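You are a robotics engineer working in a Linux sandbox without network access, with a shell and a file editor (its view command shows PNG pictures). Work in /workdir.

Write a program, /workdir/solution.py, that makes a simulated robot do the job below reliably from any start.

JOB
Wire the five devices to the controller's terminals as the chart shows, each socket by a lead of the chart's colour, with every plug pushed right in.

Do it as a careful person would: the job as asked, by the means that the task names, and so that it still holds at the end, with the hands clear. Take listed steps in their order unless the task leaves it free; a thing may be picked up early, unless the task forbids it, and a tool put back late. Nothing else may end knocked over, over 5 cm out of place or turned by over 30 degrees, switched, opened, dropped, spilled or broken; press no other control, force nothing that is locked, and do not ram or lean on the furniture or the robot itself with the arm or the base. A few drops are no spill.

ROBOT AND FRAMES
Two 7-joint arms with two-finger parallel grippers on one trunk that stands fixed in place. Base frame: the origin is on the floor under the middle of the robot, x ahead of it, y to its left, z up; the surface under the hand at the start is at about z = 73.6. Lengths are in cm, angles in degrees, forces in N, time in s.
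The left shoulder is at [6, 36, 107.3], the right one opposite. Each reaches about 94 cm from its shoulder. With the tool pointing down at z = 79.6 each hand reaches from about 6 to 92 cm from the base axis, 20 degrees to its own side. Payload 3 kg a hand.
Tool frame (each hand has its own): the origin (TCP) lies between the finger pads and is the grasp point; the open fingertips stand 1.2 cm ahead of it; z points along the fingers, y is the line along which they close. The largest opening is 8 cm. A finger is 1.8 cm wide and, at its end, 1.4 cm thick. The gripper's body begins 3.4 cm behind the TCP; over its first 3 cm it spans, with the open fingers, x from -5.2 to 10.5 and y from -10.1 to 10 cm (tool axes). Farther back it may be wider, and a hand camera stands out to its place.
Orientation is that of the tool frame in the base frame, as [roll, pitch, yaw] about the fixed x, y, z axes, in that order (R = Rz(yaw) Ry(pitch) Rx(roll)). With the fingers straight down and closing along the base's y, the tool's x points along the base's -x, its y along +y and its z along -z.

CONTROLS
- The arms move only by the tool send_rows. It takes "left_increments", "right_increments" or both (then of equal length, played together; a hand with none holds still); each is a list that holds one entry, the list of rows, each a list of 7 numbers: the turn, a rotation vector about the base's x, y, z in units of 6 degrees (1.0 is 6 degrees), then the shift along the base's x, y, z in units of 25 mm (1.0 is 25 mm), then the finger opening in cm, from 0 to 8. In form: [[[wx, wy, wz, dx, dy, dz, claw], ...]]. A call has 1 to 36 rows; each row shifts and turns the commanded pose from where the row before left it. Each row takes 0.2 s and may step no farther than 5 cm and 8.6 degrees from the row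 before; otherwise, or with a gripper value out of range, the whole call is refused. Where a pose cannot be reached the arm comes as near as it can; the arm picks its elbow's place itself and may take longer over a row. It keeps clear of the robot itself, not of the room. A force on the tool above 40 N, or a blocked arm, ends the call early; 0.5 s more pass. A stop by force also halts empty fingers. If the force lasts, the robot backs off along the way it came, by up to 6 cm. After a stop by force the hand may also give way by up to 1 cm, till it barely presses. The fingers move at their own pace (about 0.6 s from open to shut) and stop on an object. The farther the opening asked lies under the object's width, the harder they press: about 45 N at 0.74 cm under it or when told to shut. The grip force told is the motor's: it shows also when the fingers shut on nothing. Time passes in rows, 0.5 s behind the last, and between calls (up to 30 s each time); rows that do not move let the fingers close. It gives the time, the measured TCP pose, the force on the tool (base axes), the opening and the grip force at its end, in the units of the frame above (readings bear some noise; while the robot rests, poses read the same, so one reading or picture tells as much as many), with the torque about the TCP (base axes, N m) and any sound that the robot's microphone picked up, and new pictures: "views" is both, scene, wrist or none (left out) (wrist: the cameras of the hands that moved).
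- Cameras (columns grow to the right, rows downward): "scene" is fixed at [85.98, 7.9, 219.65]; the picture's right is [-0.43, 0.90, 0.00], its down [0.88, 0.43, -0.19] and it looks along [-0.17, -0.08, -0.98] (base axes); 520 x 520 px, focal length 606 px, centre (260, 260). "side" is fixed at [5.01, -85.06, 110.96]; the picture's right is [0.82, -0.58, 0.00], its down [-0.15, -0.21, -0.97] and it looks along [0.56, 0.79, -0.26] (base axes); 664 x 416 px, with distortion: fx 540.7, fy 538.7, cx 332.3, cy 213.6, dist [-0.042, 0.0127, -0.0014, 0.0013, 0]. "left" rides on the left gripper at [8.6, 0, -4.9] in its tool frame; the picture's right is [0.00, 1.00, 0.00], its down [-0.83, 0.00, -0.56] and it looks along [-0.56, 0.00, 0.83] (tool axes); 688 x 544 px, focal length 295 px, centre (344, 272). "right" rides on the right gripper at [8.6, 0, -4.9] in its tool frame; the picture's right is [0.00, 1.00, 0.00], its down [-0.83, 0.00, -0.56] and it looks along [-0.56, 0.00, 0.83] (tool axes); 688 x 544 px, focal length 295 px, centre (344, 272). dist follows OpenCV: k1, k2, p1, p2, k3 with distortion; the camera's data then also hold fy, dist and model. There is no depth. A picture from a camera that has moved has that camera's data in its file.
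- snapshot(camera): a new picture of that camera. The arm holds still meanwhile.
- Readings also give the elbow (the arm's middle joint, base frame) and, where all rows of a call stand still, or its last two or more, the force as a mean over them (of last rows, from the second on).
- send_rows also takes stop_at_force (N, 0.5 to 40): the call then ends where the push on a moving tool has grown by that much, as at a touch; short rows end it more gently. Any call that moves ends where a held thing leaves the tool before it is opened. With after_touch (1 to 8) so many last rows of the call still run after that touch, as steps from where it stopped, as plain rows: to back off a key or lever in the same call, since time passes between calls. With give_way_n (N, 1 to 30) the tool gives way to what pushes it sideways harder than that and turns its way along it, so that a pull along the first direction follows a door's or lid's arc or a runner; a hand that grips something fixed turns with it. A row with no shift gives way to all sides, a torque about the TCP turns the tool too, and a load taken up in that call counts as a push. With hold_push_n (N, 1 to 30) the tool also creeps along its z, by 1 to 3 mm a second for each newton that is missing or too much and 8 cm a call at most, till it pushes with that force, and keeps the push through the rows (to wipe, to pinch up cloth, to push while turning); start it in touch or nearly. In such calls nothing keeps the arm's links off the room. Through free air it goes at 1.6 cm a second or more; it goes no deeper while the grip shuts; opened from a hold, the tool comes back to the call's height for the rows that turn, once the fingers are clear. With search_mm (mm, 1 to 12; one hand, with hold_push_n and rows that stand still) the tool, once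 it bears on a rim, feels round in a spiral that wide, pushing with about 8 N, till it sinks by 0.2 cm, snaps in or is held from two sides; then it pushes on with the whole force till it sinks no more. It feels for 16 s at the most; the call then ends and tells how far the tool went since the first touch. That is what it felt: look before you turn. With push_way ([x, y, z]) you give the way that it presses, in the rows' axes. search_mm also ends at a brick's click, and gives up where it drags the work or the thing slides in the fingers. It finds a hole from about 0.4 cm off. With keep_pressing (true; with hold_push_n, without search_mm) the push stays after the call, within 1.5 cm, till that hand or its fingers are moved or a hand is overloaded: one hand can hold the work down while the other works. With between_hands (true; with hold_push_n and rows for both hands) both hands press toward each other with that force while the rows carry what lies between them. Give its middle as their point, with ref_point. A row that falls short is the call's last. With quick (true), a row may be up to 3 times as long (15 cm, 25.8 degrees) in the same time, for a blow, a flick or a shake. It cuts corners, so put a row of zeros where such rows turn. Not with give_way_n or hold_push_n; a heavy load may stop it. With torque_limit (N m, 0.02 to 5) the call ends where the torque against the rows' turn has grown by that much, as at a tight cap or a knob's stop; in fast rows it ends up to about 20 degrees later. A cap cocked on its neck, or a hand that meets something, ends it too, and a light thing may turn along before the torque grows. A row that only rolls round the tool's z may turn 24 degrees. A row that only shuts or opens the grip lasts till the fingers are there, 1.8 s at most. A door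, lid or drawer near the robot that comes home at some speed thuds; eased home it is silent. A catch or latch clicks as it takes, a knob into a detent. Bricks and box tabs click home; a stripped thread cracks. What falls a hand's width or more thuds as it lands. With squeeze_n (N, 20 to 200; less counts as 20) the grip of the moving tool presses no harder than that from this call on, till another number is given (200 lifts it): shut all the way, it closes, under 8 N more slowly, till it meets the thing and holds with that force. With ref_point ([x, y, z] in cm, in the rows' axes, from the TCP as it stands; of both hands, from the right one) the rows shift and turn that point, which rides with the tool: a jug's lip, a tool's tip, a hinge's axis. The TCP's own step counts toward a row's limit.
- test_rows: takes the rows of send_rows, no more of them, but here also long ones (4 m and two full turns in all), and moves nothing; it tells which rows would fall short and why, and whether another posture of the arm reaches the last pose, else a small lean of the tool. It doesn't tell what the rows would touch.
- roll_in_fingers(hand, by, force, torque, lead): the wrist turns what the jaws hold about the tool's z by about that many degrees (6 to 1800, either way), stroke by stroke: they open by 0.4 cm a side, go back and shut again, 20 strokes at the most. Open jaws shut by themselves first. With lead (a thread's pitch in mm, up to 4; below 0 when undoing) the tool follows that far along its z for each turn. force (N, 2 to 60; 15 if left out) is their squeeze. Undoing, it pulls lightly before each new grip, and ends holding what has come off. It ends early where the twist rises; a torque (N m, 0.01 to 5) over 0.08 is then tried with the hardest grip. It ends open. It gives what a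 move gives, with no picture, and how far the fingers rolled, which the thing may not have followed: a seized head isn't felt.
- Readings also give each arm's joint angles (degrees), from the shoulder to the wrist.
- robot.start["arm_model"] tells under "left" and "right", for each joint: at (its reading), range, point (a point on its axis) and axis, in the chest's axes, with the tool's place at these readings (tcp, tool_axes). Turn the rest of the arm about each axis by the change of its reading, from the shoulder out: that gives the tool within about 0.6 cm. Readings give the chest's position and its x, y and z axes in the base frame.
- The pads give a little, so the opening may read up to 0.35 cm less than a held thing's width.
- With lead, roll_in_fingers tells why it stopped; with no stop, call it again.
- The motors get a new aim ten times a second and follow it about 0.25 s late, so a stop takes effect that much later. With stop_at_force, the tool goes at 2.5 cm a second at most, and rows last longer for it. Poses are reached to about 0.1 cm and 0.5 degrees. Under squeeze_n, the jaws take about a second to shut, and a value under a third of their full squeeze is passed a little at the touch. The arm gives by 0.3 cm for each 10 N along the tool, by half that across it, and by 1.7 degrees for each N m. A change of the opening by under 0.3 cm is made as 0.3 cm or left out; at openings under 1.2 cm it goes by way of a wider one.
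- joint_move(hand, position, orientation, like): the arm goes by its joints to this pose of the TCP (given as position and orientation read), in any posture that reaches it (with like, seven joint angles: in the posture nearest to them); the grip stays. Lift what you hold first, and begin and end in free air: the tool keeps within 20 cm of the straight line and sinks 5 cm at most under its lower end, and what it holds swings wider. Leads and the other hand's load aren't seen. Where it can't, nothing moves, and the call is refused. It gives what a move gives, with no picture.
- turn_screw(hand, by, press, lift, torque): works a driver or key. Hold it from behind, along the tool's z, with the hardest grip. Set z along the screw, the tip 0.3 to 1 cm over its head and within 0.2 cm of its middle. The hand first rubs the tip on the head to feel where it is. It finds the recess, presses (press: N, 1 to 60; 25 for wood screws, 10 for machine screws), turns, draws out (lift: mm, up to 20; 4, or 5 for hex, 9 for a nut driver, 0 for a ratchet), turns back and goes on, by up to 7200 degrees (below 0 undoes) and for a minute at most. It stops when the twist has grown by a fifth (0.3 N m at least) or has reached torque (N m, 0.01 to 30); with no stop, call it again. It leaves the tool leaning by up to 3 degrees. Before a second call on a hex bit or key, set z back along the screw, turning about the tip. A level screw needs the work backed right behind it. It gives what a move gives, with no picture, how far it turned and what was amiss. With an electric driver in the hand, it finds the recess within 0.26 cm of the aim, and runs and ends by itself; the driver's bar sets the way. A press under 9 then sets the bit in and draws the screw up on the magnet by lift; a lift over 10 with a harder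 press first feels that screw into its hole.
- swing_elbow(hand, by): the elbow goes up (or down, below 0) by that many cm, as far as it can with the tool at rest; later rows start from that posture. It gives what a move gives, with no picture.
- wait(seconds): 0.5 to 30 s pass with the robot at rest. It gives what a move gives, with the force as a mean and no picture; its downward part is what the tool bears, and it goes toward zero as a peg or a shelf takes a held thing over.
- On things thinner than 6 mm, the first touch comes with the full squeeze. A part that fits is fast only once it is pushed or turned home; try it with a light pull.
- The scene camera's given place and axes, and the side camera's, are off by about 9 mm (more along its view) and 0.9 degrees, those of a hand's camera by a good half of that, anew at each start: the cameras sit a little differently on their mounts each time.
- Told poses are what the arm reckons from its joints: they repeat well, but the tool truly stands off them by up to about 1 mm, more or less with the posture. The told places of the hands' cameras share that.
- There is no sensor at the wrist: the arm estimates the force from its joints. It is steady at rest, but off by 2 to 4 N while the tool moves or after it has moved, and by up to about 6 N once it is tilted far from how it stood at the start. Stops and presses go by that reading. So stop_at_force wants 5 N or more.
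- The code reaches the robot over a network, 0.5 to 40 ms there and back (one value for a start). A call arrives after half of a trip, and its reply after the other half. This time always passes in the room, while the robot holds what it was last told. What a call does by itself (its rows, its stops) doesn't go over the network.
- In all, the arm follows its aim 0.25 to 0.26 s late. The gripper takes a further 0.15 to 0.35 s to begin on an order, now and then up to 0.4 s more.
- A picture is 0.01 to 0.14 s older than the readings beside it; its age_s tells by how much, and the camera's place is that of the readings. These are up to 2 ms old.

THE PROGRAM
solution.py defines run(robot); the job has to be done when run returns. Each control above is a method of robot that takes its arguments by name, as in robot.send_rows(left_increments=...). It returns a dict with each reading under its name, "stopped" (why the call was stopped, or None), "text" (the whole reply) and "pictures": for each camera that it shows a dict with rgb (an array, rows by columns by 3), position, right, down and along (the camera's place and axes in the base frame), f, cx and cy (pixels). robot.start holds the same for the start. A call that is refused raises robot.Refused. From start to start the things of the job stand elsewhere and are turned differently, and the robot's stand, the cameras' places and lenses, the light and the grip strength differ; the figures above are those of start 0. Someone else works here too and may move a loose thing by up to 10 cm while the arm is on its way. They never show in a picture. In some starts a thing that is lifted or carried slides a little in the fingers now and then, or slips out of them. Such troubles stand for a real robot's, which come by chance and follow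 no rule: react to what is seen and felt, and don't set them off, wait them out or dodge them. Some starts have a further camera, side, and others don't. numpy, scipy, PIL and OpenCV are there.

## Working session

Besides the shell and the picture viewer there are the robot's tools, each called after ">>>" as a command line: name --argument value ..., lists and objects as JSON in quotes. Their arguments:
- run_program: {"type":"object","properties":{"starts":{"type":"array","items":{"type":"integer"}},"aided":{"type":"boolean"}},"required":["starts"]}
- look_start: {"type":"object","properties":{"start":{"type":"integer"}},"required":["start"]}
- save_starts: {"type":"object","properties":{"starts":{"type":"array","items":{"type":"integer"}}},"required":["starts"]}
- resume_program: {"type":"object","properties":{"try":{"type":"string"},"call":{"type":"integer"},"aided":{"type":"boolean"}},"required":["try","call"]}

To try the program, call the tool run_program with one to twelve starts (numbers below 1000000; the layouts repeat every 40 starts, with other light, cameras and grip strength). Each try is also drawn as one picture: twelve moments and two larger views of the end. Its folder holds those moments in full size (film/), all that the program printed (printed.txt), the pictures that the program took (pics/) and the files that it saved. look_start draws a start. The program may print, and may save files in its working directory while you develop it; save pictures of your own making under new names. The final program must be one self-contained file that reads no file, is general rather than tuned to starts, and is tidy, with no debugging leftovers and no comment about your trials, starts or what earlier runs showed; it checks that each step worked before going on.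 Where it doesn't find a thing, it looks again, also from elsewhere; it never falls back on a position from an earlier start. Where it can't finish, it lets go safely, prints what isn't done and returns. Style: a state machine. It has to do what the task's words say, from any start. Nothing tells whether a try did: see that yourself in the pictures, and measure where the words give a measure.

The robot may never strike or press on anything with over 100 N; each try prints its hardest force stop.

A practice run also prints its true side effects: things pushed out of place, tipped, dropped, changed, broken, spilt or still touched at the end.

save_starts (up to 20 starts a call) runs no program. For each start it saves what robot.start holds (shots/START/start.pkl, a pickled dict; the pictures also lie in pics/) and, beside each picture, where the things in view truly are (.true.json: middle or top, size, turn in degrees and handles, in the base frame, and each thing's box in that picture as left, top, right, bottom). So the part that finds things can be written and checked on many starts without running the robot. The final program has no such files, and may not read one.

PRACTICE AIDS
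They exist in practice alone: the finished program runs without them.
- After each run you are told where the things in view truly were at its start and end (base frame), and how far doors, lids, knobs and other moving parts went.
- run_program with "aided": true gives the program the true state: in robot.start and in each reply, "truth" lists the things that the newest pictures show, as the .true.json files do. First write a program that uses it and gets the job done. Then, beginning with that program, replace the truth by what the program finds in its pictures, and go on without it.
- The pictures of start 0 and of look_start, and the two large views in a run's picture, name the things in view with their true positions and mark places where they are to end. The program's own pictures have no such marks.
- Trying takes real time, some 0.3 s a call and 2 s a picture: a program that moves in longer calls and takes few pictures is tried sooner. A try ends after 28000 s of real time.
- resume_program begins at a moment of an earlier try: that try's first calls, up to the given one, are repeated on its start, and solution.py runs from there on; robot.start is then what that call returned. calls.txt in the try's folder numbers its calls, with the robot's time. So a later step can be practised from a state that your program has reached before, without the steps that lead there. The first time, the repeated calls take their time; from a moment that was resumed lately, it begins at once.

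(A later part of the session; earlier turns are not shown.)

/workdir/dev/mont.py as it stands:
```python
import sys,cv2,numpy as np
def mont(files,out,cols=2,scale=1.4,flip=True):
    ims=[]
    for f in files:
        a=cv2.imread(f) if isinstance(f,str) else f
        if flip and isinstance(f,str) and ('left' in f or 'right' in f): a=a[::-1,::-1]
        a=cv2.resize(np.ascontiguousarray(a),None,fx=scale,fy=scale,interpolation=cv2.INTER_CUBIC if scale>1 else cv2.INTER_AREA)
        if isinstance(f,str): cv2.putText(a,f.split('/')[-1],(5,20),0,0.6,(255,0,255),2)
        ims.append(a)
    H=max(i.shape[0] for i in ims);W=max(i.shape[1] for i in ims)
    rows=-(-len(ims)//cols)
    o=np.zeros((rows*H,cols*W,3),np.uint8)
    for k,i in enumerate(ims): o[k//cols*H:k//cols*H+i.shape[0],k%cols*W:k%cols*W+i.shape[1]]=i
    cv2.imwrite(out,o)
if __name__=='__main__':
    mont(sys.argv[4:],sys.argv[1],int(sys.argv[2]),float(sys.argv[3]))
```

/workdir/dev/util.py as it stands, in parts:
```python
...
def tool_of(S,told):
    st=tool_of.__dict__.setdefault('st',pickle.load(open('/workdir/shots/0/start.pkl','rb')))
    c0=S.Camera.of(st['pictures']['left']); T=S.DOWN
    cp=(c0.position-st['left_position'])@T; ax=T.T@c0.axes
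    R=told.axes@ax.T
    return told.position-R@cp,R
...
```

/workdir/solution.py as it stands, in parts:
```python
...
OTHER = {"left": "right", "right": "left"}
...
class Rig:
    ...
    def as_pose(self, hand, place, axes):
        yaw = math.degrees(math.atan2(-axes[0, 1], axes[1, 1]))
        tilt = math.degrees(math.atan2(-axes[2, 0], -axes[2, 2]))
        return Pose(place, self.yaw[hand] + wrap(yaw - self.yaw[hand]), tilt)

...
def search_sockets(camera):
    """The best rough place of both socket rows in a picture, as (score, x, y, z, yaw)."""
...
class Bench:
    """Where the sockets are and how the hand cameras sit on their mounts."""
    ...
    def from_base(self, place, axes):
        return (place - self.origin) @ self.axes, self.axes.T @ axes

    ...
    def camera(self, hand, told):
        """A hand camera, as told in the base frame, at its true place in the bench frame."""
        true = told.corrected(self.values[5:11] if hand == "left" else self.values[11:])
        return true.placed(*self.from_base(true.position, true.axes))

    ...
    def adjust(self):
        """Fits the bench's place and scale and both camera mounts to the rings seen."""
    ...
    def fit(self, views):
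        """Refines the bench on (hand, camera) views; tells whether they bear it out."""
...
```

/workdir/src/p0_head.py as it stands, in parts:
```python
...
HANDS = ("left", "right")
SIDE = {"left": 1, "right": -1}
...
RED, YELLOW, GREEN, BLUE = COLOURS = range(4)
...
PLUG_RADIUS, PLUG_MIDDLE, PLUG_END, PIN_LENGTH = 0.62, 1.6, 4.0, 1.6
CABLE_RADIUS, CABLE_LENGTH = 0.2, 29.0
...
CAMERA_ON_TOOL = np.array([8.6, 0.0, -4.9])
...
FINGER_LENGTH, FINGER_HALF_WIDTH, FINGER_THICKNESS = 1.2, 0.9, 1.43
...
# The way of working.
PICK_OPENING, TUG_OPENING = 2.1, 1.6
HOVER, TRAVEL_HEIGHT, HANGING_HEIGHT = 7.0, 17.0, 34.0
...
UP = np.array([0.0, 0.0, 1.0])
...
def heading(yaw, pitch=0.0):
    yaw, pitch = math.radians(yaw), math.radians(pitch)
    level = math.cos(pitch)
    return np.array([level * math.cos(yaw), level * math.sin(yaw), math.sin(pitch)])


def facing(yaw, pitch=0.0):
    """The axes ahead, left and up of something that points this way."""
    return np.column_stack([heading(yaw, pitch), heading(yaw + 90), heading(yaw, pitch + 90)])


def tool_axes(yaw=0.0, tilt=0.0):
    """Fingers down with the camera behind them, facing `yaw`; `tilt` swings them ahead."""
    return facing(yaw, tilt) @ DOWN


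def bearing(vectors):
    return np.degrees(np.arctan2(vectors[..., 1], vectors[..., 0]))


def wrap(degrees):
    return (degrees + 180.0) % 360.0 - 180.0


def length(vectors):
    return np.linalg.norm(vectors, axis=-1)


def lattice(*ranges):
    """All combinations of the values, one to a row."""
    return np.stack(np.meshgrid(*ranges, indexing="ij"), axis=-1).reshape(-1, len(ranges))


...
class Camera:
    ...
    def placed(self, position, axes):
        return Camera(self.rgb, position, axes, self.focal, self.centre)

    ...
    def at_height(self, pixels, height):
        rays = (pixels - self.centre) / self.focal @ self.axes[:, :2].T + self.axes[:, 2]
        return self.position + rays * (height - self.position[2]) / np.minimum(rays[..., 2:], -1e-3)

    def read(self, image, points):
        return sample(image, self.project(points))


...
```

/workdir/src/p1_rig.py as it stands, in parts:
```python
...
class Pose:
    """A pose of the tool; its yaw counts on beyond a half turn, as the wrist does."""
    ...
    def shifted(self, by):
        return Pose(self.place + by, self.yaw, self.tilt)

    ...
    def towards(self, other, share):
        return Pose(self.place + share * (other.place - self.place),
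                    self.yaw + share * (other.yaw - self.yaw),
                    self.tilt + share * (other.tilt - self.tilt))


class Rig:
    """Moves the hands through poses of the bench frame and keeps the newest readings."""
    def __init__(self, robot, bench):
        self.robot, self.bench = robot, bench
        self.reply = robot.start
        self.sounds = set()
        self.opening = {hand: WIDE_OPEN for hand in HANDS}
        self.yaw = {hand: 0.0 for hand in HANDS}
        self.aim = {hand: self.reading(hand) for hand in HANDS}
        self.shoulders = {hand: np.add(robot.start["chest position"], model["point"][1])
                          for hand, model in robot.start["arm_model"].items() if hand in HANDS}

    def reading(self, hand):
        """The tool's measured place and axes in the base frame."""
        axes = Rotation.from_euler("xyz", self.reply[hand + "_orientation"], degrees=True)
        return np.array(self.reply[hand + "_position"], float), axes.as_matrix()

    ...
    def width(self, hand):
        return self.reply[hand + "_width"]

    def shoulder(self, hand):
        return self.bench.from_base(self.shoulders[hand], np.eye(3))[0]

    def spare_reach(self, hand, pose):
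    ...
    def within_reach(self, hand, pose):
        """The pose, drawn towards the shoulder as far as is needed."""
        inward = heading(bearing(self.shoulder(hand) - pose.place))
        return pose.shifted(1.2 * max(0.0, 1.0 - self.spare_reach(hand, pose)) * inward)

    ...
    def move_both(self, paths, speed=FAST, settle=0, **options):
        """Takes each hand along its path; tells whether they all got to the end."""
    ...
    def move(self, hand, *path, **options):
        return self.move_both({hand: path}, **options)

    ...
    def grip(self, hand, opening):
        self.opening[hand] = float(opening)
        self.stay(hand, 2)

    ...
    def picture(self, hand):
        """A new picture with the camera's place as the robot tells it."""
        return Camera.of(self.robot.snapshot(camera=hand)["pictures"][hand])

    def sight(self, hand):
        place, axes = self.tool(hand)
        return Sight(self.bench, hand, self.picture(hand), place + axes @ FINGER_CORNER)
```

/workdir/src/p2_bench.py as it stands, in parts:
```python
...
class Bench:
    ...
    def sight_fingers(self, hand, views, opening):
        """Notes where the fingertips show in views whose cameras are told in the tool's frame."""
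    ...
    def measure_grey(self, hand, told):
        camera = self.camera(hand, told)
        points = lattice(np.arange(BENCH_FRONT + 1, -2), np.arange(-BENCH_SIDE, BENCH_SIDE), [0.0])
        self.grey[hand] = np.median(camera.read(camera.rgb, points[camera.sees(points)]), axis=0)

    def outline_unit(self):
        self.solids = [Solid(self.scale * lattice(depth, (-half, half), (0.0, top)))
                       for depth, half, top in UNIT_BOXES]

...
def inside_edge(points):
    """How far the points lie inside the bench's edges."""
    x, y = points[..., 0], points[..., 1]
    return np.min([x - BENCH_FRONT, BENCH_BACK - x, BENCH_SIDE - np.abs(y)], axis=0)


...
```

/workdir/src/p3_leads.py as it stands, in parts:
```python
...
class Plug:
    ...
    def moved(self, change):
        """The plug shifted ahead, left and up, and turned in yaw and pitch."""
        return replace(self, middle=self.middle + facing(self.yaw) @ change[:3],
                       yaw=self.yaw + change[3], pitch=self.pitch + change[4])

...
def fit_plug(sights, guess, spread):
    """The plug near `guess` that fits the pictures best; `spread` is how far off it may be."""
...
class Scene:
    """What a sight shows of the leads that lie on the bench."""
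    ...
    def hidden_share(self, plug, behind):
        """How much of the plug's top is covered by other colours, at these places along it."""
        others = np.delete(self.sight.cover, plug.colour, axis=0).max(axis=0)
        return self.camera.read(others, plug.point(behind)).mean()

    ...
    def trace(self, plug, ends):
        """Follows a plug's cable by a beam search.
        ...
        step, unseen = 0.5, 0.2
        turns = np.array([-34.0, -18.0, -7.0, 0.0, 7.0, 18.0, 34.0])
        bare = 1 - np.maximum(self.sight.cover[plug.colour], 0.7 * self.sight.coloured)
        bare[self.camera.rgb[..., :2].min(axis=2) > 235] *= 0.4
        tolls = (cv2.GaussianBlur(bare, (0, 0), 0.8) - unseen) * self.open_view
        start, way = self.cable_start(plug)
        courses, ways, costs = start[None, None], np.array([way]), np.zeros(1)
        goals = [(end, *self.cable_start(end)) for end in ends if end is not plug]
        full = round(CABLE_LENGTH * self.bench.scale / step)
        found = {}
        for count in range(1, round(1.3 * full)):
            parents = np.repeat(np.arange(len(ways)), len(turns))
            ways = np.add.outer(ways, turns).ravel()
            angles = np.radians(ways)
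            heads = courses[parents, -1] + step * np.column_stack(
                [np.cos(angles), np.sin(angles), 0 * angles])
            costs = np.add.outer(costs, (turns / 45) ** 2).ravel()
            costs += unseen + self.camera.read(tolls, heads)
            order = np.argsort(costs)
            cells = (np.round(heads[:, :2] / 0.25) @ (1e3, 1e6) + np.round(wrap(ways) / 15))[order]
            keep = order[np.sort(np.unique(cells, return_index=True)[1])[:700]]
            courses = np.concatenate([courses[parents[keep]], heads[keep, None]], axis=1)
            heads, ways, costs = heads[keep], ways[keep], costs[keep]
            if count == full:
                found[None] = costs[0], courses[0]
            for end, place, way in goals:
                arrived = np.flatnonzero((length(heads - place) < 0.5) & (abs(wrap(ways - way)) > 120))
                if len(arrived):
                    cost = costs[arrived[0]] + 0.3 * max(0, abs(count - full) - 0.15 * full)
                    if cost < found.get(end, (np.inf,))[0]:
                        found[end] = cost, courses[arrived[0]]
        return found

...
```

```bash
cd /workdir && python3 - <<'E'
p='/workdir/src/p3_leads.py'; s=open(p).read()
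s=s.replace("full = round(CABLE_LENGTH * self.bench.scale / step)","full = round(CABLE_LENGTH / step)")
s=s.replace("for end, place, way in goals:","for end, place, way in goals if count > 0.6 * full else []:")
s=s.replace("0.3 * max(0, abs(count - full) - 0.15 * full)","0.5 * max(0, abs(count - full) - 0.12 * full)")
open(p,'w').write(s)
p='/workdir/src/p1_rig.py'; s=open(p).read()
s=s.replace('''        self.shoulders = {hand: np.add(robot.start["chest position"], model["point"][1])
                          for hand, model in robot.start["arm_model"].items() if hand in HANDS}
''','''        self.models = robot.start["arm_model"]
''')
s=s.replace('''        return self.bench.from_base(self.shoulders[hand], np.eye(3))[0]
''','''        place = np.add(self.reply["chest position"], self.models[hand]["point"][1])
        return self.bench.from_base(place, np.eye(3))[0]

    def spare_turn(self, hand, pose):
        """About how much farther the wrist could turn than it does at this pose."""
        low, high = self.models[hand]["range"][-1]
        angle = pose.yaw - bearing(pose.place - self.shoulder(hand))
        return min(angle - low, high - angle)
''')
open(p,'w').write(s)
import pickle
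print(pickle.load(open('/workdir/shots/0/start.pkl','rb'))['arm_model']['right'])
E
cat > src/p4_plan.py <<'E'


# ---------------------------------------------------------------- planning

HAND_POINTS = np.vstack([
    lattice((-0.9, 0.9), (-2.5, -1.2, 1.2, 2.5), (FINGER_LENGTH, -1.0)),
    lattice((-3.2, 0.0, 3.2), np.linspace(-10.2, 10.2, 17), (-3.4, -10.0)),
    lattice((5.0, 7.0, 9.0, 11.0), (-2.2, 0.0, 2.2), (-3.4, -9.0)),
    [7.5 * heading(yaw) - height * UP for yaw in range(0, 360, 30) for height in (13, 19, 25)]])


@dataclass
class Grip:
    """A way to take a plug, or to take its cable and draw that to `goal`."""
    cost: float
    hand: str
    pose: Pose
    opening: float
    plug: Plug
    goal: np.ndarray = None


def hand_points(pose):
    return pose.place + HAND_POINTS @ pose.axes.T


def hand_gap(bench, *path):
    """How near the hand comes to the unit or the chart along a path."""
    poses = [path[0]] + [start.towards(goal, share) for start, goal in zip(path, path[1:])
                         for share in np.linspace(0.05, 1.0, 20)]
    return bench.gap(np.vstack([hand_points(pose) for pose in poses])).min()


def route(rig, hand, goal):
    """A path to the goal that goes over the leads, the unit and the chart."""
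    start = rig.pose(hand)
    wanted = min(3.0, hand_gap(rig.bench, start), hand_gap(rig.bench, goal)) - 0.1
    for height in (TRAVEL_HEIGHT, 26.0, 35.0):
        path = [rig.within_reach(hand, pose.at_height(height))
                for pose in (start, goal) if pose.place[2] < height - 1] + [goal]
        if hand_gap(rig.bench, start, *path) > wanted:
            break
    return path


def viewpoint(x, y, tilt=-21.0, height=30.0):
    """The tool pose that puts the hand's camera over this place."""
    return Pose(np.array([x, y, height]) - tool_axes(0.0, tilt) @ CAMERA_ON_TOOL, 0.0, tilt)


def grip_pose(point, yaw, tilt, depth, floor):
    """The pose with `point` so far beyond the TCP, but the fingertips no lower than `floor`."""
    pose = Pose(point - depth * tool_axes(yaw, tilt)[:, 2], yaw, tilt)
    return pose.shifted(max(0.0, floor - hand_points(pose)[:, 2].min()) * UP)


def finger_gap(points, centre, yaw, opening):
    """How far the nearest of the points is from the patch of bench that the open fingers span."""
    size = (FINGER_HALF_WIDTH, opening / 2 + FINGER_THICKNESS)
    return (np.abs((points - centre) @ facing(yaw)[:, :2]) - size).max(axis=1).min(initial=9.0)


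def plug_points(plugs):
    """Points along the sides of the plugs' barrels and pins."""
    outline = np.vstack([lattice(np.linspace(-1.3, 1.6, 5), (-0.55, 0.55), [0.0]),
                         lattice((-2.4, -1.9, 2.2, 2.7, 3.2), (-0.2, 0.2), [0.0])])
    return np.reshape([plug.middle + plug.scale * outline @ facing(plug.yaw).T for plug in plugs],
                      (-1, 3))


def arm_choices(rig, pose):
    """The hands, and the turns of their wrists, that may take this pose: (cost, hand, pose)."""
    gap = hand_gap(rig.bench, pose)
    if gap < 0.35:
        return
    for hand, turns in itertools.product(HANDS, (-1, 0, 1)):
        turned = replace(pose, yaw=wrap(pose.yaw) + 360.0 * turns)
        across = -SIDE[hand] * pose.place[1]
        spare_turn, spare_reach = rig.spare_turn(hand, turned), rig.spare_reach(hand, turned)
        if across < 22.0 and spare_turn > -15.0 and spare_reach > 0.0:
            yield (0.06 * max(0.0, 15.0 - spare_turn) + 0.2 * max(0.0, 4.0 - spare_reach)
                   + 0.04 * max(0.0, across) + 0.5 * max(0.0, 1.5 - gap)
                   + 0.002 * abs(turned.yaw)), hand, turned


def plug_grips(rig, scene, plug):
    """The ways to take a plug by its barrel."""
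    others = plug_points([other for other in scene.plugs
                          if length((other.middle - plug.middle)[:2]) > 0.7])
    for behind, skew, lean in itertools.product((1.75, 1.4, 2.1), (0, -12, 12, -22, 22), (0, 10)):
        centre, yaw, opening = plug.point(behind), plug.yaw + skew, PICK_OPENING + 0.03 * abs(skew)
        to_plugs = finger_gap(others, centre, yaw, opening)
        to_cables = finger_gap(scene.cables, centre, yaw, opening)
        if to_plugs < 0.0 or scene.hidden_share(plug, behind + np.linspace(-1, 1, 9)) > 0.05:
            continue
        cost = (abs(behind - 1.75) + 0.05 * abs(skew) + 0.1 * lean + 2 * max(0.0, 0.5 - to_plugs)
                + 1.5 * max(0.0, 0.4 - to_cables) + 1.5 * (to_cables < 0))
        tilt = np.clip(plug.pitch + lean, -10.0, 12.0)
        pose = grip_pose(centre, yaw, tilt, GRIP_DEPTH, FINGER_FLOOR + 0.15 * (to_cables < 0))
        for more, hand, turned in arm_choices(rig, pose):
            yield Grip(cost + more, hand, turned, opening, plug)


def crowding(rig, clutter, spots):
    """How bad the spots are for a plug to lie on: near clutter, an edge or the unit, or far off."""
    room = cKDTree(np.vstack([clutter[:, :2], np.zeros(2)])).query(spots[:, :2])[0]
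    reach = np.min([length((spots - rig.shoulder(hand))[:, :2]) for hand in HANDS], axis=0)
    return (1.0 * np.maximum(0.0, 4.0 - room) + 1.5 * np.maximum(0.0, 5.0 - inside_edge(spots))
            + 0.6 * np.maximum(0.0, 12.5 - rig.bench.gap(spots + 5.0 * UP))
            + 0.8 * np.maximum(0.0, reach - 73.0))


def cable_grips(rig, scene, plug, course, anchor):
    """The ways to take a cable and draw its plug, where `course` begins, into the open."""
    plugs = plug_points(scene.plugs)
    own = cKDTree(course).query(scene.cables)[0] < 0.55
    clutter = np.vstack([scene.cables[~own], plug_points([p for p in scene.plugs if p is not plug])])
    pulls = np.array([far * heading(yaw) for far in (5, 8, 12, 16) for yaw in range(0, 360, 20)])
    for k in range(3, len(course) - 3, 2):
        point, along = course[k], k * length(course[1] - course[0])
        if scene.camera.read(scene.sight.cover[plug.colour] * scene.open_view, point) < 0.7:
            continue
        goals = point + pulls
        back = course[0] - goals
        landing = goals + back * (along + 2.4) / length(back)[:, None]
        pull_costs = crowding(rig, clutter, landing) + 0.06 * length(pulls)
        pull_costs[(length(back) < along + 2.0) | (inside_edge(goals) < 2.5)] = np.inf
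        if anchor:
            slack = max(CABLE_LENGTH - along - 4.0, length(point - anchor.point(PLUG_END)))
            pull_costs[length(goals - anchor.point(PLUG_END)) > slack] = np.inf
        near = scene.cables[length(scene.cables - point) < 4.0]
        near = near[cKDTree(course[max(k - 7, 0):k + 8]).query(near)[0] > 0.55]
        for side, tilt in itertools.product((0, 180, 30, -30, 150, 210), (0, 12, -15, -30)):
            yaw = bearing(course[k - 2] - course[k + 2]) + side
            gap = finger_gap(np.vstack([near, plugs]), point, yaw, TUG_OPENING)
            if gap < 0.0:
                continue
            cost = 0.12 * along + 0.03 * abs(tilt) + (side % 180 > 0) + 2 * max(0.0, 0.5 - gap)
            pose = grip_pose(point * (1, 1, 0), yaw, tilt, FINGER_LENGTH, 0.0)
            for more, hand, turned in arm_choices(rig, pose):
                for j in np.argsort(pull_costs)[:5]:
                    if np.isfinite(pull_costs[j]):
                        yield Grip(cost + more + pull_costs[j], hand, turned,
                                   TUG_OPENING + (side % 180 > 0), plug, goals[j])
E
cat > src/p5_job.py <<'E'


# ---------------------------------------------------------------- the job

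class Job:
    def __init__(self, robot):
        self.bench = Bench()
        self.rig = Rig(robot, self.bench)

    def view_with_both(self, x, y, z, yaw, tilt):
        """Brings the hands to mirrored poses; gives their (hand, camera) views."""
        poses = {hand: Pose([x, SIDE[hand] * y, z], SIDE[hand] * yaw, tilt) for hand in HANDS}
        self.rig.move_both({hand: [self.rig.within_reach(hand, pose)]
                            for hand, pose in poses.items()}, settle=2)
        return [(hand, self.rig.picture(hand)) for hand in HANDS]

    def survey(self):
        rig, bench = self.rig, self.bench
        rig.move_both({hand: [Pose([40.0, 17.0 * SIDE[hand], 32.0], 0.0, 10.0)] for hand in HANDS})
        views = self.view_with_both(40, 17, 20, -15, 15)
        bench.values[:4] = max(search_sockets(camera) for _, camera in views)[1:]
        assert bench.fit(views)
        views += self.view_with_both(-7, 14.5, 14, 10, 20)
        views += self.view_with_both(-12, 24, 14, -40, 15)
        rig.opening = dict.fromkeys(HANDS, PICK_OPENING)
        on_tool = {hand: [] for hand in HANDS}
        for pose in ((-9, 22, 13, -90, 0), (-3, 20, 22, 0, -21)):
            for hand, told in self.view_with_both(*pose):
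                place, axes = rig.reading(hand)
                on_tool[hand].append(told.placed((told.position - place) @ axes, axes.T @ told.axes))
                views.append((hand, told))
        assert bench.fit(views)
        for hand, told in views[-2:]:
            bench.sight_fingers(hand, on_tool[hand], rig.width(hand))
            bench.measure_grey(hand, told)
        bench.adjust()
        bench.outline_unit()
E
sed -i 's/^PICK_OPENING, TUG_OPENING = 2.1, 1.6/&\nGRIP_DEPTH, FINGER_FLOOR = 0.6, 0.1/' src/p0_head.py
cat > dev/x_touch.py <<'E'

import pickle
def run(robot):
    np.set_printoptions(suppress=True,precision=2,linewidth=200)
    j=Job(robot); j.survey(); rig=j.rig; b=j.bench; h='left'; D=[]
    def say(tag):
        r=rig.reply; print(tag,r['clock'],rig.pose(h).place,'F',r[h+'_force'],'w',r[h+'_width'],r[h+'_finger_force'],r['stopped'],rig.sounds); rig.sounds.clear()
    def look(tag):
        s=rig.sight(h); D.append((tag,rig.pose(h).place,rig.pose(h).yaw,rig.pose(h).tilt)); pickle.dump((b.values,b.grey,D),open('d.pkl','wb')); return s
    rig.move('right',Pose([-10,-48,26]))
    sc=Scene(look('top'),[])
    rig.move(h,Pose([-6,0,17]),Pose([-6,0,4])); rig.move(h,Pose([-6,0,1.6]),speed=4,settle=3); say('above')
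    for z in (1.3,1.1,.9,.7,.5):
        rig.move(h,Pose([-6,0,z]),speed=2,settle=3); say('touch %.1f'%z)
    rig.move(h,Pose([-6,0,8.6]),speed=10); rig.move(h,Pose([0,0,8.6]),speed=6)
    rig.move(h,Pose([4.6,0,8.6]),speed=1.5,stop_at_force=10); say('body')
    rig.move(h,Pose([-3,0,8.6]),speed=6)
    plugs=[p for p in sc.plugs if p.colour==RED]
    g=min((g for p in plugs for g in plug_grips(rig,sc,p) if g.hand==h),key=lambda g:g.cost)
    plug=g.plug
    for z in (1.2,1.4,1.55,1.7):
        pose=Pose(plug.point(1.75),plug.yaw).at_height(z)
        rig.move(h,*(route(rig,h,pose.at_height(8)) if z==1.2 else [pose.at_height(8)]),settle=1)
        s=look('hover'); plug=min(Scene(s,[]).plugs,key=lambda p:length(p.middle-plug.middle)); print(plug, fit_plug([s],plug,np.array([.5,.5,.5,10,10])))
        pose=Pose(plug.point(1.75),wrap(plug.yaw)).at_height(z)
        rig.move(h,pose,speed=5); rig.grip(h,0); say('grip %.2f'%z); s=look('closed'); print('  ',fit_plug([s],plug,np.array([.5,.5,.5,10,10])))
        rig.move(h,pose.shifted(4*UP),speed=8,settle=1); say('up'); s=look('up'); print('  ',fit_plug([s],plug.moved(np.array([0,0,4,0,0])),np.array([.5,.5,.5,10,10])))
        rig.move(h,pose,speed=5); rig.grip(h,2.1); say('open')
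    rig.move(h,pose.at_height(8)); s=look('hover'); sc=Scene(s,[]); plug=min(sc.plugs,key=lambda p:length(p.middle-plug.middle))
    c=sc.trace(plug,[])[None][1]
    for z in (1.35,1.2,1.05):
        pose=Pose(c[6],bearing(c[4]-c[8])).at_height(z)
        rig.move(h,pose.at_height(4),pose,speed=5); rig.grip(h,0); say('cable %.2f'%z)
        rig.move(h,pose.shifted(3*UP),speed=8,settle=1); say('up'); look('cableup')
        rig.move(h,pose,speed=5); rig.grip(h,2.1)
    rig.move(h,pose.at_height(20))
    print(' '*3000)
E
cat src/p*.py dev/x_touch.py > solution.py; python3 -c "import solution"
```

```text
{'at': [0.31, -11.55, 3.97, 130.7, 0.92, 60.82, 3.74], 'range': [[-164.0, 164.0], [-99.0, 99.0], [-164.0, 164.0], [6.0, 174.0], [-164.0, 164.0], [-33.0, 179.0], [-209.0, 119.0]], 'point': [[6.0, -36.0, 0.0], [6.0, -36.0, 0.0], [-0.33, -36.03, 30.96], [7.73, -35.42, 32.61], [45.19, -32.83, 21.09], [45.19, -32.83, 21.09], [53.97, -32.25, 10.39]], 'axis': [[0.0, 0.0, 1.0], [-0.0054, 1.0, 0.0], [-0.2003, -0.0011, 0.9797], [-0.0732, 0.9972, -0.0139], [0.8713, 0.0572, -0.4874], [-0.0654, 0.9979, 0.0001], [0.0002, 0.0001, -1.0]], 'slides': [False, False, False, False, False, False, False], 'tcp': [53.98, -32.25, 0.39], 'tool_axes': [[-1.0, -0.0002, -0.0002], [-0.0002, 1.0, 0.0001], [0.0002, 0.0001, -1.0]]}
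```

>>> run_program --starts '[40,17]'

```text
start 40: the program ran to its end; ended at 99 s after 86 calls; force stops 2, the hardest at 40 N; side effects: none; picture: runs/009_start40/film.png
truly, at the start (base frame, cm): red patch lead middle [48.2, 14.8, 73.9]; red plug middle [48.6, 4.9, 74.3], turned 120.0 degrees; red plug middle [51.9, 5.6, 74.3], turned 153.0 degrees; red patch lead middle [82.3, 28.0, 73.9]; red plug middle [80.7, 18.8, 74.3], turned -173.0 degrees; red plug middle [84.3, 17.7, 74.3], turned 157.0 degrees; yellow patch lead middle [53.1, 27.3, 73.9]; yellow plug middle [52.4, 18.3, 74.3], turned -165.0 degrees; yellow plug middle [54.3, 16.8, 74.3], turned 162.0 degrees; yellow patch lead middle [42.3, -31.0, 73.9]; yellow plug middle [42.7, -19.9, 74.3], turned 153.0 degrees; yellow plug middle [43.1, -23.8, 74.8], turned 112.0 degrees; green patch lead middle [61.5, 35.8, 73.9]; green plug middle [57.6, 26.8, 74.3], turned -8.0 degrees; green plug middle [61.9, 25.5, 74.3], turned 165.0 degrees; green patch lead middle [54.9, -36.4, 73.9]
truly, at the end (base frame, cm): red patch lead middle [47.9, 14.7, 73.9]; red plug middle [48.7, 4.8, 74.3], turned 14.0 degrees; red plug middle [51.9, 5.6, 74.3], turned -166.0 degrees; red patch lead middle [82.3, 28.0, 73.9]; yellow patch lead middle [53.1, 27.3, 73.9]; yellow plug middle [52.4, 18.3, 74.3], turned -165.0 degrees; yellow plug middle [54.3, 16.8, 74.3], turned 162.0 degrees; yellow patch lead middle [42.3, -31.0, 73.9]; yellow plug middle [42.7, -19.9, 74.3], turned 153.0 degrees; yellow plug middle [43.1, -23.8, 74.8], turned 112.0 degrees; green patch lead middle [61.5, 35.8, 73.9]; green plug middle [57.6, 26.8, 74.3], turned -8.0 degrees; green plug middle [61.9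, 25.5, 74.3], turned 165.0 degrees; green patch lead middle [54.9, -36.4, 73.9]; green plug middle [52.8, -27.0, 74.3], turned 145.0 degrees; green plug middle [56.2, -26.4, 74.3], turned 42.0 degrees

start 17: the program ran to its end; ended at 105 s after 86 calls; force stops 1, the hardest at 50 N; side effects: none; picture: runs/009_start17/film.png
truly, at the start (base frame, cm): red patch lead middle [42.7, 19.7, 74.1]; red plug middle [39.5, 10.5, 74.4], turned 77.0 degrees; red plug middle [42.9, 9.9, 74.4], turned 0.0 degrees; red patch lead middle [57.9, 40.3, 74.1]; red plug middle [57.2, 30.6, 74.4], turned 161.0 degrees; red plug middle [60.5, 30.9, 74.4], turned 20.0 degrees; yellow patch lead middle [39.5, 27.9, 74.1]; yellow plug middle [37.8, 18.2, 74.4], turned 10.0 degrees; yellow plug middle [43.0, 18.4, 74.4], turned -156.0 degrees; yellow patch lead middle [42.5, -23.7, 74.1]; yellow plug middle [40.6, -16.5, 74.4], turned -143.0 degrees; yellow plug middle [45.0, -14.3, 74.4], turned 27.0 degrees; green patch lead middle [38.6, 41.1, 74.1]; green plug middle [42.3, 30.7, 74.4], turned 25.0 degrees; green plug middle [44.8, 35.2, 74.4], turned -151.0 degrees; green patch lead middle [52.0, -36.0, 74.1]
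truly, at the end (base frame, cm): red patch lead middle [42.3, 19.6, 74.1]; red plug middle [39.4, 10.4, 74.4], turned 173.0 degrees; red plug middle [43.0, 9.7, 74.4], turned -6.0 degrees; red patch lead middle [57.9, 40.3, 74.1]; red plug middle [60.5, 30.9, 74.4], turned 20.0 degrees; yellow patch lead middle [39.6, 28.0, 74.1]; yellow plug middle [37.5, 18.1, 74.4], turned 6.0 degrees; yellow plug middle [43.0, 18.5, 74.4], turned 8.0 degrees; yellow patch lead middle [42.5, -23.7, 74.1]; yellow plug middle [40.6, -16.5, 74.4], turned -143.0 degrees; yellow plug middle [45.0, -14.3, 74.4], turned 27.0 degrees; green patch lead middle [38.6, 41.1, 74.1]; green plug middle [42.3, 30.7, 74.4], turned -155.0 degrees; green plug middle [44.8, 35.2, 74.4], turned -151.0 degrees; green patch lead middle [52.0, -36.0, 74.1]; green plug middle [47.2, -27.8, 74.4], turned 15.0 degrees
```

```bash
cd /workdir; for d in runs/009*; do grep -v '^ *$' $d/printed.txt | sed 's/np.float64//g; s/array//g; s/Plug(colour=0, //' | sed -E 's/([0-9]\.[0-9]{3})[0-9]+/\1/g' | cut -c1-250; done
```

```text
above 23.6 [-6.02 -0.1   1.56] F [-0.8, -1.0, 1.9] w 2.13 0.0 None set()
touch 1.3 25.0 [-6.03 -0.05  1.3 ] F [-1.1, -1.4, 1.1] w 2.13 0.1 None set()
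touch 1.1 26.3 [-6.04 -0.06  1.18] F [-1.7, -1.9, 3.3] w 2.13 0.0 None set()
touch 0.9 27.7 [-6.04 -0.08  1.18] F [-3.0, -0.9, 8.6] w 2.16 1.0 None set()
touch 0.7 29.0 [-6.04 -0.08  1.18] F [-4.5, 0.5, 13.6] w 2.16 0.4 None set()
touch 0.5 30.3 [-6.04 -0.08  1.18] F [-6.2, 2.1, 18.3] w 2.16 1.0 None set()
body 37.1 [ 4.48 -0.03  8.56] F [-4.9, -1.6, 3.1] w 2.13 0.0 None set()
scale=(0.956), middle=([-12.72,  13.12,   0.59]), yaw=(-110.903), pitch=(-0.407)) Plug(colour=0, scale=(0.956), middle=([-12.73,  13.1 ,   0.56]), yaw=(-110.934), pitch=(-1.266))
grip 1.20 47.4 [-12.76  13.16   1.22] F [0.5, -0.8, 0.8] w 1.11 32.8 None set()
   scale=(0.956), middle=([-12.62,  13.41,   0.76]), yaw=(-111.268), pitch=(-3.098))
up 48.8 [-12.77  13.14   5.18] F [-0.7, -0.8, 0.6] w 1.11 33.2 None set()
   scale=(0.956), middle=([-12.65,  13.32,   4.69]), yaw=(-111.249), pitch=(-3.173))
open 51.9 [-12.76  13.12   1.21] F [0.6, -0.8, 1.0] w 2.11 0.0 None set()
scale=(0.956), middle=([-12.73,  13.11,   0.59]), yaw=(-110.825), pitch=(-0.565)) Plug(colour=0, scale=(0.956), middle=([-12.74,  13.08,   0.56]), yaw=(-110.823), pitch=(-1.801))
grip 1.40 56.7 [-12.76  13.15   1.37] F [-0.3, -2.2, 1.4] w 1.08 32.9 None set()
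   scale=(0.956), middle=([-12.69,  13.22,   0.66]), yaw=(-111.605), pitch=(-1.475))
up 58.2 [-12.77  13.18   5.45] F [0.5, 0.0, 0.1] w 1.08 33.0 None set()
   scale=(0.956), middle=([-12.74,  13.14,   4.68]), yaw=(-111.390), pitch=(-1.703))
open 61.2 [-12.75  13.11   1.38] F [0.3, -1.1, 1.7] w 2.08 0.1 None set()
scale=(0.956), middle=([-12.72,  13.04,   0.59]), yaw=(-110.383), pitch=(-0.470)) Plug(colour=0, scale=(0.956), middle=([-12.72,  13.05,   0.61]), yaw=(-110.387), pitch=(-1.968))
grip 1.55 66.3 [-12.74  13.09   1.54] F [-0.9, -0.6, 1.1] w 1.08 32.6 None set()
   scale=(0.956), middle=([-12.71,  13.03,   0.56]), yaw=(-110.732), pitch=(-0.433))
up 67.8 [-12.76  13.09   5.52] F [-0.1, -1.4, -0.3] w 1.08 33.0 None set()
   scale=(0.956), middle=([-12.81,  12.91,   4.44]), yaw=(-110.444), pitch=(-0.151))
open 70.6 [-12.78  13.08   1.55] F [0.3, -1.1, 1.9] w 2.08 0.1 None set()
scale=(0.956), middle=([-12.78,  13.04,   0.59]), yaw=(-110.076), pitch=(-0.491)) Plug(colour=0, scale=(0.956), middle=([-12.77,  13.04,   0.61]), yaw=(-110.078), pitch=(-2.014))
grip 1.70 75.6 [-12.79  13.06   1.67] F [0.5, 0.0, 1.9] w 1.08 32.8 None set()
   scale=(0.956), middle=([-12.8 ,  13.02,   0.54]), yaw=(-110.366), pitch=(-0.107))
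up 77.0 [-12.83  13.07   5.7 ] F [0.3, -0.1, -0.4] w 1.08 32.8 None set()
   scale=(0.956), middle=([-12.89,  12.91,   4.44]), yaw=(-110.182), pitch=(0.490))
open 79.8 [-12.84  13.1    1.69] F [-0.3, -1.4, 1.4] w 2.08 0.1 None set()
cable 1.35 85.3 [-11.22  17.75   1.38] F [-0.3, -1.1, 0.6] w 0.3 33.1 None set()
up 86.5 [-11.23  17.76   4.32] F [-0.8, -0.2, 0.2] w 0.3 33.3 None set()
cable 1.20 92.1 [-11.27  17.71   1.19] F [-0.6, -0.5, 1.3] w 0.3 33.1 None set()
up 93.2 [-11.25  17.72   4.24] F [-0.8, -1.3, -1.1] w 0.3 33.5 None set()
cable 1.05 99.3 [-11.16  17.77   1.24] F [0.0, -0.5, 0.6] w 0.27 33.2 None set()
up 100.5 [-11.13  17.81   4.06] F [0.4, -1.2, 0.9] w 0.27 32.9 None set()
above 23.4 [-5.98  0.14  1.6 ] F [-0.9, -1.4, -0.1] w 2.06 0.0 None set()
touch 1.3 24.7 [-5.98  0.14  1.31] F [-1.1, -1.0, 1.0] w 2.06 0.2 None set()
touch 1.1 26.0 [-5.99  0.12  1.22] F [-1.9, -0.7, 3.6] w 2.08 0.3 None set()
touch 0.9 27.3 [-5.97  0.07  1.22] F [-3.0, -0.4, 7.7] w 2.08 0.8 None set()
touch 0.7 28.6 [-5.97  0.07  1.22] F [-4.9, 2.4, 12.2] w 2.08 0.1 None set()
touch 0.5 29.9 [-5.97  0.07  1.22] F [-6.4, 3.8, 16.4] w 2.08 0.6 None set()
body 35.2 [1.4  0.06 8.61] F [-2.1, -0.5, 1.7] w 2.06 0.1 stopped in row 7 (left hand): the force on the tool changed by as much as was asked; the commanded pose now lies on the row's line, as far along as the tool got set()
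scale=(1.024), middle=([-16.08,  12.18,   0.64]), yaw=(-75.435), pitch=(-0.250)) Plug(colour=0, scale=(1.024), middle=([-16.11,  12.28,   0.8 ]), yaw=(-75.401), pitch=(-2.911))
grip 1.20 43.9 [-16.04  12.37   1.24] F [-1.0, -0.1, 0.3] w 1.18 38.9 None set()
   scale=(1.024), middle=([-16.11,  12.55,   0.86]), yaw=(-74.607), pitch=(-3.082))
up 45.3 [-16.07  12.42   5.18] F [-0.8, -2.0, 1.0] w 1.18 38.6 None set()
   scale=(1.024), middle=([-16.12,  12.54,   4.82]), yaw=(-74.484), pitch=(-4.103))
open 48.2 [-15.99  12.4    1.23] F [0.5, 0.9, 4.5] w 2.06 0.0 None set()
scale=(1.024), middle=([-16.01,  12.16,   0.64]), yaw=(-74.937), pitch=(-0.188)) Plug(colour=0, scale=(1.024), middle=([-16.04,  12.28,   0.83]), yaw=(-74.893), pitch=(-3.066))
grip 1.40 52.9 [-16.    12.38   1.35] F [-1.1, -0.9, 2.5] w 1.18 38.6 None set()
   scale=(1.024), middle=([-16.05,  12.47,   0.82]), yaw=(-74.624), pitch=(-2.700))
up 54.4 [-16.01  12.4    5.4 ] F [-1.0, -1.2, 0.3] w 1.18 38.6 None set()
   scale=(1.024), middle=([-16.06,  12.48,   4.88]), yaw=(-74.798), pitch=(-3.700))
open 57.3 [-16.    12.4    1.39] F [-1.5, -0.7, -0.9] w 2.08 0.0 None set()
scale=(1.024), middle=([-15.97,  12.2 ,   0.63]), yaw=(-74.061), pitch=(-0.351)) Plug(colour=0, scale=(1.024), middle=([-16.  ,  12.28,   0.78]), yaw=(-74.027), pitch=(-2.877))
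grip 1.55 61.9 [-16.01  12.33   1.55] F [0.0, -0.7, -0.3] w 1.15 39.1 None set()
   scale=(1.024), middle=([-16.  ,  12.35,   0.71]), yaw=(-73.417), pitch=(-0.950))
up 63.4 [-16.01  12.4    5.53] F [0.4, -2.6, -0.5] w 1.15 38.8 None set()
   scale=(1.024), middle=([-16.01,  12.34,   4.67]), yaw=(-73.419), pitch=(-1.836))
open 65.9 [-15.97  12.42   1.56] F [0.8, -1.3, 0.7] w 2.15 0.0 None set()
scale=(1.024), middle=([-15.96,  12.25,   0.63]), yaw=(-73.306), pitch=(-0.501)) Plug(colour=0, scale=(1.024), middle=([-15.99,  12.32,   0.75]), yaw=(-73.278), pitch=(-3.130))
grip 1.70 70.5 [-16.    12.45   1.66] F [-0.6, -1.8, 0.5] w 1.15 38.8 None set()
   scale=(1.024), middle=([-15.98,  12.35,   0.65]), yaw=(-73.062), pitch=(-0.425))
up 71.9 [-16.03  12.48   5.69] F [-0.8, 0.3, 1.0] w 1.15 38.7 None set()
   scale=(1.024), middle=([-15.97,  12.26,   4.63]), yaw=(-72.998), pitch=(-0.889))
open 74.8 [-16.04  12.46   1.7 ] F [0.5, -0.2, 0.2] w 2.15 0.0 None set()
cable 1.35 79.9 [-17.59  17.4    1.32] F [-0.6, -1.5, 0.1] w 0.22 38.7 None set()
up 81.0 [-17.57  17.36   4.37] F [-0.3, -0.3, -0.6] w 0.22 39.2 None set()
cable 1.20 86.7 [-17.59  17.37   1.21] F [-1.6, -0.2, 1.6] w 0.23 39.3 None set()
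up 87.8 [-17.66  17.36   4.19] F [0.1, -0.5, -0.9] w 0.23 38.6 None set()
cable 1.05 93.5 [-17.53  17.4    1.22] F [0.6, -1.1, 1.2] w 0.23 38.9 None set()
up 94.7 [-17.56  17.24   4.05] F [-1.8, -1.8, 0.0] w 0.23 38.8 None set()
```

```bash
cd /workdir && for d in runs/009*; do sed -n 26,36p $d/calls.txt | cut -c1-260; grep -n -i 'stop' $d/calls.txt | cut -c1-260; done; python3 dev/mont.py tmp/a.png 4 .7 $(ls runs/009_start40/pics/*left.png | sed -n '8p;10p;16p;21p') $(ls runs/009_start40/film/* | sed -n '4,7p')
```

```text
26 31.9 s send_rows
27 33.4 s send_rows
28 37.1 s send_rows
29 39.1 s send_rows
30 43.7 s send_rows
31 43.7 s snapshot
32 46.2 s send_rows
33 47.4 s send_rows
34 47.4 s snapshot
35 48.8 s send_rows
36 48.9 s snapshot
26 31.6 s send_rows
27 33.3 s send_rows
28 35.2 s send_rows
29 36.5 s send_rows
30 40.3 s send_rows
31 40.3 s snapshot
32 42.6 s send_rows
33 43.9 s send_rows
34 43.9 s snapshot
35 45.3 s send_rows
36 45.3 s snapshot
```

View /workdir/tmp/a.png

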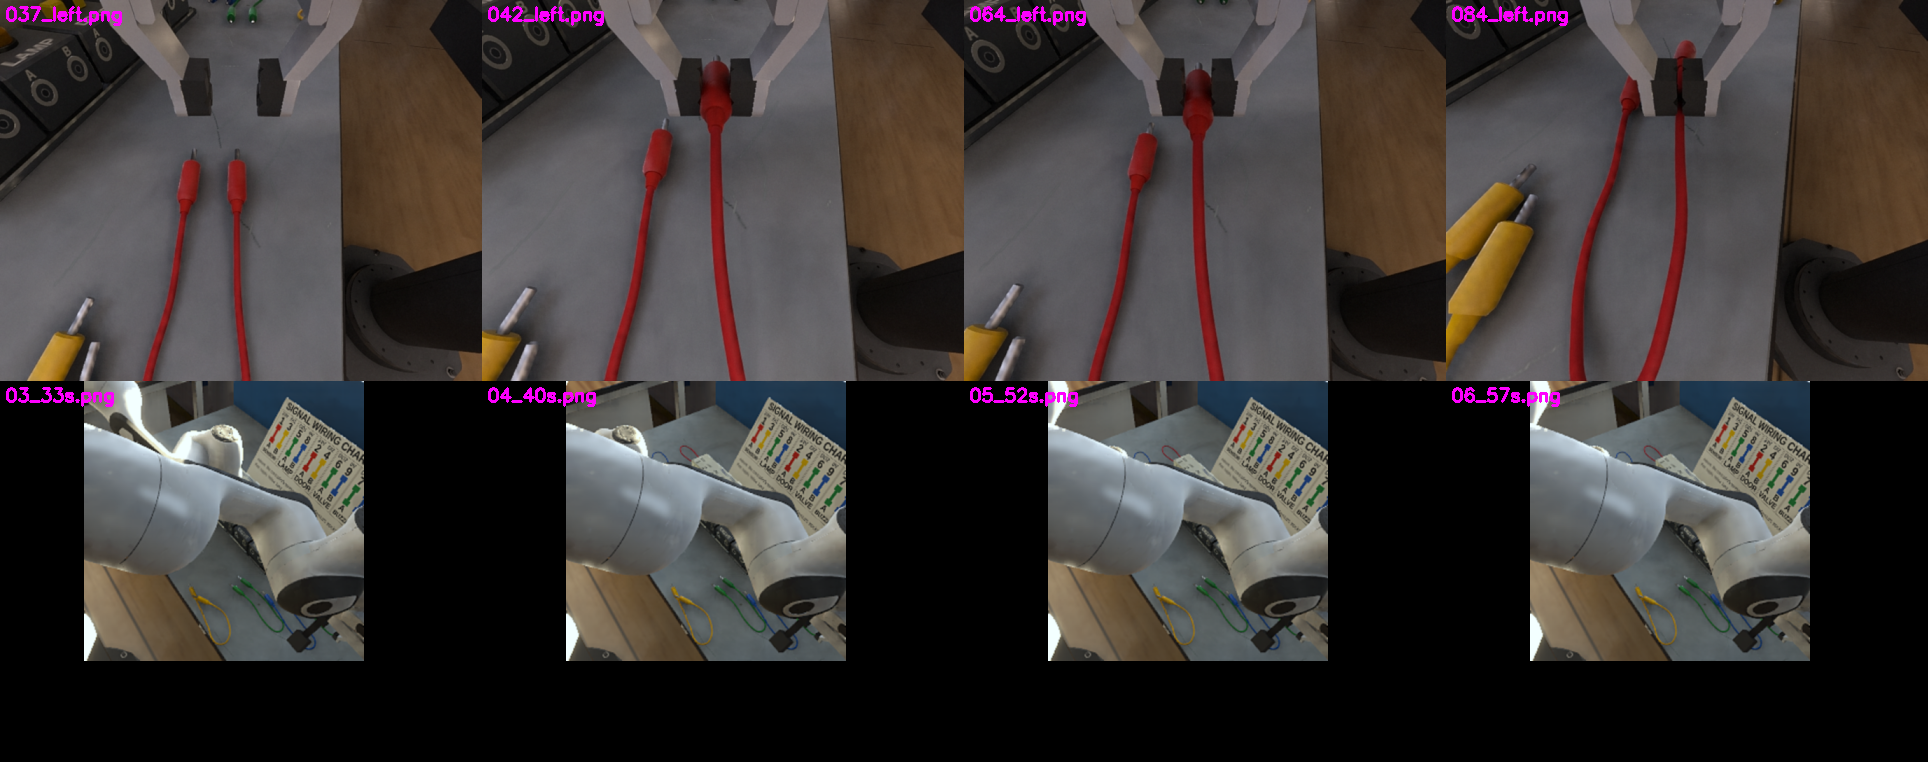

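```bash
cd /workdir && cat > dev/spy.py <<'E'


# ---- practice-only logging
import pickle, time, copy, traceback
np.set_printoptions(suppress=True, precision=2, linewidth=200)
_LOG = open('log.txt', 'w', buffering=1) if __name__ != 'solution' or True else None
_T0 = time.time()
def log(*a): print(*a, file=_LOG)
class Spy:
    def __init__(s, robot): s._r = robot; s.start = robot.start; s.Refused = robot.Refused; s.n = 0; s.job = None
    def __getattr__(s, name):
        def call(**k):
            s.n += 1
            r = getattr(s._r, name)(**k)
            with open('replies.pkl', 'ab') as f:
                pickle.dump((s.n, name, k, {**r, 'pictures': {c: {a: b for a, b in p.items() if a != 'rgb'} for c, p in r.get('pictures', {}).items()}}), f)
            if name == 'snapshot': log('  %d snap %s' % (s.n, k['camera']))
            elif name == 'test_rows':
                if 'every row' not in r['text']: log('  %d test' % s.n, list(k)[0][:1], r['text'][:170].replace('\n', ' | '))
            else:
                hands = [h for h in HANDS if h + '_increments' in k or k.get('hand') == h]
                b = s.job.bench; o = []
                for h in hands:
                    p, a = b.from_base(np.array(r[h + '_position']), Rotation.from_euler('xyz', r[h + '_orientation'], degrees=True).as_matrix())
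                    q = s.job.rig.as_pose(h, p, a)
                    o.append('%s%s y%.0f t%.1f F%s w%.2f' % (h[0], p, q.yaw, q.tilt, (np.array(r[h + '_force']) @ b.axes).round().astype(int), r[h + '_width']))
                extra = [l for l in r['text'].split('\n') if l.strip() and not l.startswith(('left_', 'right_', 'chest', 'clock', 'left joints', 'right joints')) and l != r['stopped']]
                log('  %d %.1f/%d' % (s.n, r['clock'], time.time() - _T0), *o, ('STOP ' + r['stopped'][:130]) if r['stopped'] else '', ' | '.join(e[:110] for e in extra))
            return r
        return call
E
cat > dev/x_touch.py <<'E'
def run(robot):
    spy=Spy(robot); j=spy.job=Job(spy); j.survey(); rig=j.rig; b=j.bench
    for h in HANDS:
        s=SIDE[h]
        rig.move(OTHER[h],*route(rig,OTHER[h],Pose([-10,-48*s,26])))
        rig.move(h,*route(rig,h,Pose([9.8,27*s,8],-90*s)),speed=12)
        for x,z in ((9.8,8.6),(9.8,7),(9.8,4),(3,6),(0,6)) if h=='left' else ((9.8,6),(3,6),(0,6)):
            rig.move(h,Pose([x,25.5*s,z],-90*s),speed=6)
            rig.move(h,Pose([x,21*s,z],-90*s),speed=1.2,stop_at_force=14)
            log('TOUCH',h,x,z,'height over tcp %.2f'%(12.8*b.scale-z),'extent %.2f'%(abs(rig.pose(h).place[1])-19.0*b.scale))
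            rig.move(h,Pose([x,26*s,z],-90*s),speed=6)
    rig.move('right',*route(rig,'right',Pose([-12,-12,30],90)))
    rig.move('left',Pose([-12,14,44],-90,45),settle=2); rig.picture('left')
    rig.move('right',Pose([-12,-12,30],0),settle=2); rig.picture('left')
E
cat src/p*.py dev/spy.py dev/x_touch.py > solution.py
```

```text
(no output)
```

>>> run_program --starts '[5]'

```text
start 5: the program ran to its end; ended at 90 s after 49 calls; force stops 0; side effects: none; picture: runs/010_start5/film.png
truly, at the start (base frame, cm): red patch lead middle [44.7, 18.4, 75.3]; red plug middle [42.9, 9.5, 75.6], turned -12.0 degrees; red plug middle [46.1, 8.4, 75.6], turned 155.0 degrees; red patch lead middle [67.9, 33.2, 75.3]; red plug middle [61.8, 25.3, 75.6], turned 49.0 degrees; red plug middle [64.8, 23.7, 75.6], turned 111.0 degrees; yellow patch lead middle [37.9, 20.0, 75.3]; yellow plug middle [33.3, 11.2, 75.6], turned 140.0 degrees; yellow plug middle [36.5, 10.1, 75.6], turned 144.0 degrees; yellow patch lead middle [47.3, -25.8, 75.3]; yellow plug middle [46.9, -15.9, 75.6], turned 153.0 degrees; yellow plug middle [50.3, -16.3, 75.6], turned 134.0 degrees; green patch lead middle [44.5, 36.6, 75.3]; green plug middle [44.6, 27.7, 75.6], turned -144.0 degrees; green plug middle [48.5, 26.7, 75.6], turned 151.0 degrees; green patch lead middle [37.1, -27.5, 75.3]
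truly, at the end (base frame, cm): red patch lead middle [44.7, 18.4, 75.3]; red plug middle [42.9, 9.5, 75.6], turned -12.0 degrees; red plug middle [46.1, 8.4, 75.6], turned 155.0 degrees; red patch lead middle [67.9, 33.2, 75.3]; red plug middle [61.8, 25.3, 75.6], turned 49.0 degrees; red plug middle [64.8, 23.7, 75.6], turned 111.0 degrees; yellow patch lead middle [37.9, 20.0, 75.3]; yellow plug middle [33.3, 11.2, 75.6], turned 140.0 degrees; yellow plug middle [36.5, 10.1, 75.6], turned 144.0 degrees; yellow patch lead middle [47.3, -25.8, 75.3]; yellow plug middle [46.9, -15.9, 75.6], turned 153.0 degrees; yellow plug middle [50.3, -16.3, 75.6], turned 134.0 degrees; green patch lead middle [44.5, 36.6, 75.3]; green plug middle [44.6, 27.7, 75.6], turned -144.0 degrees; green plug middle [48.5, 26.7, 75.6], turned 151.0 degrees; green patch lead middle [37.1, -27.5, 75.3]
```

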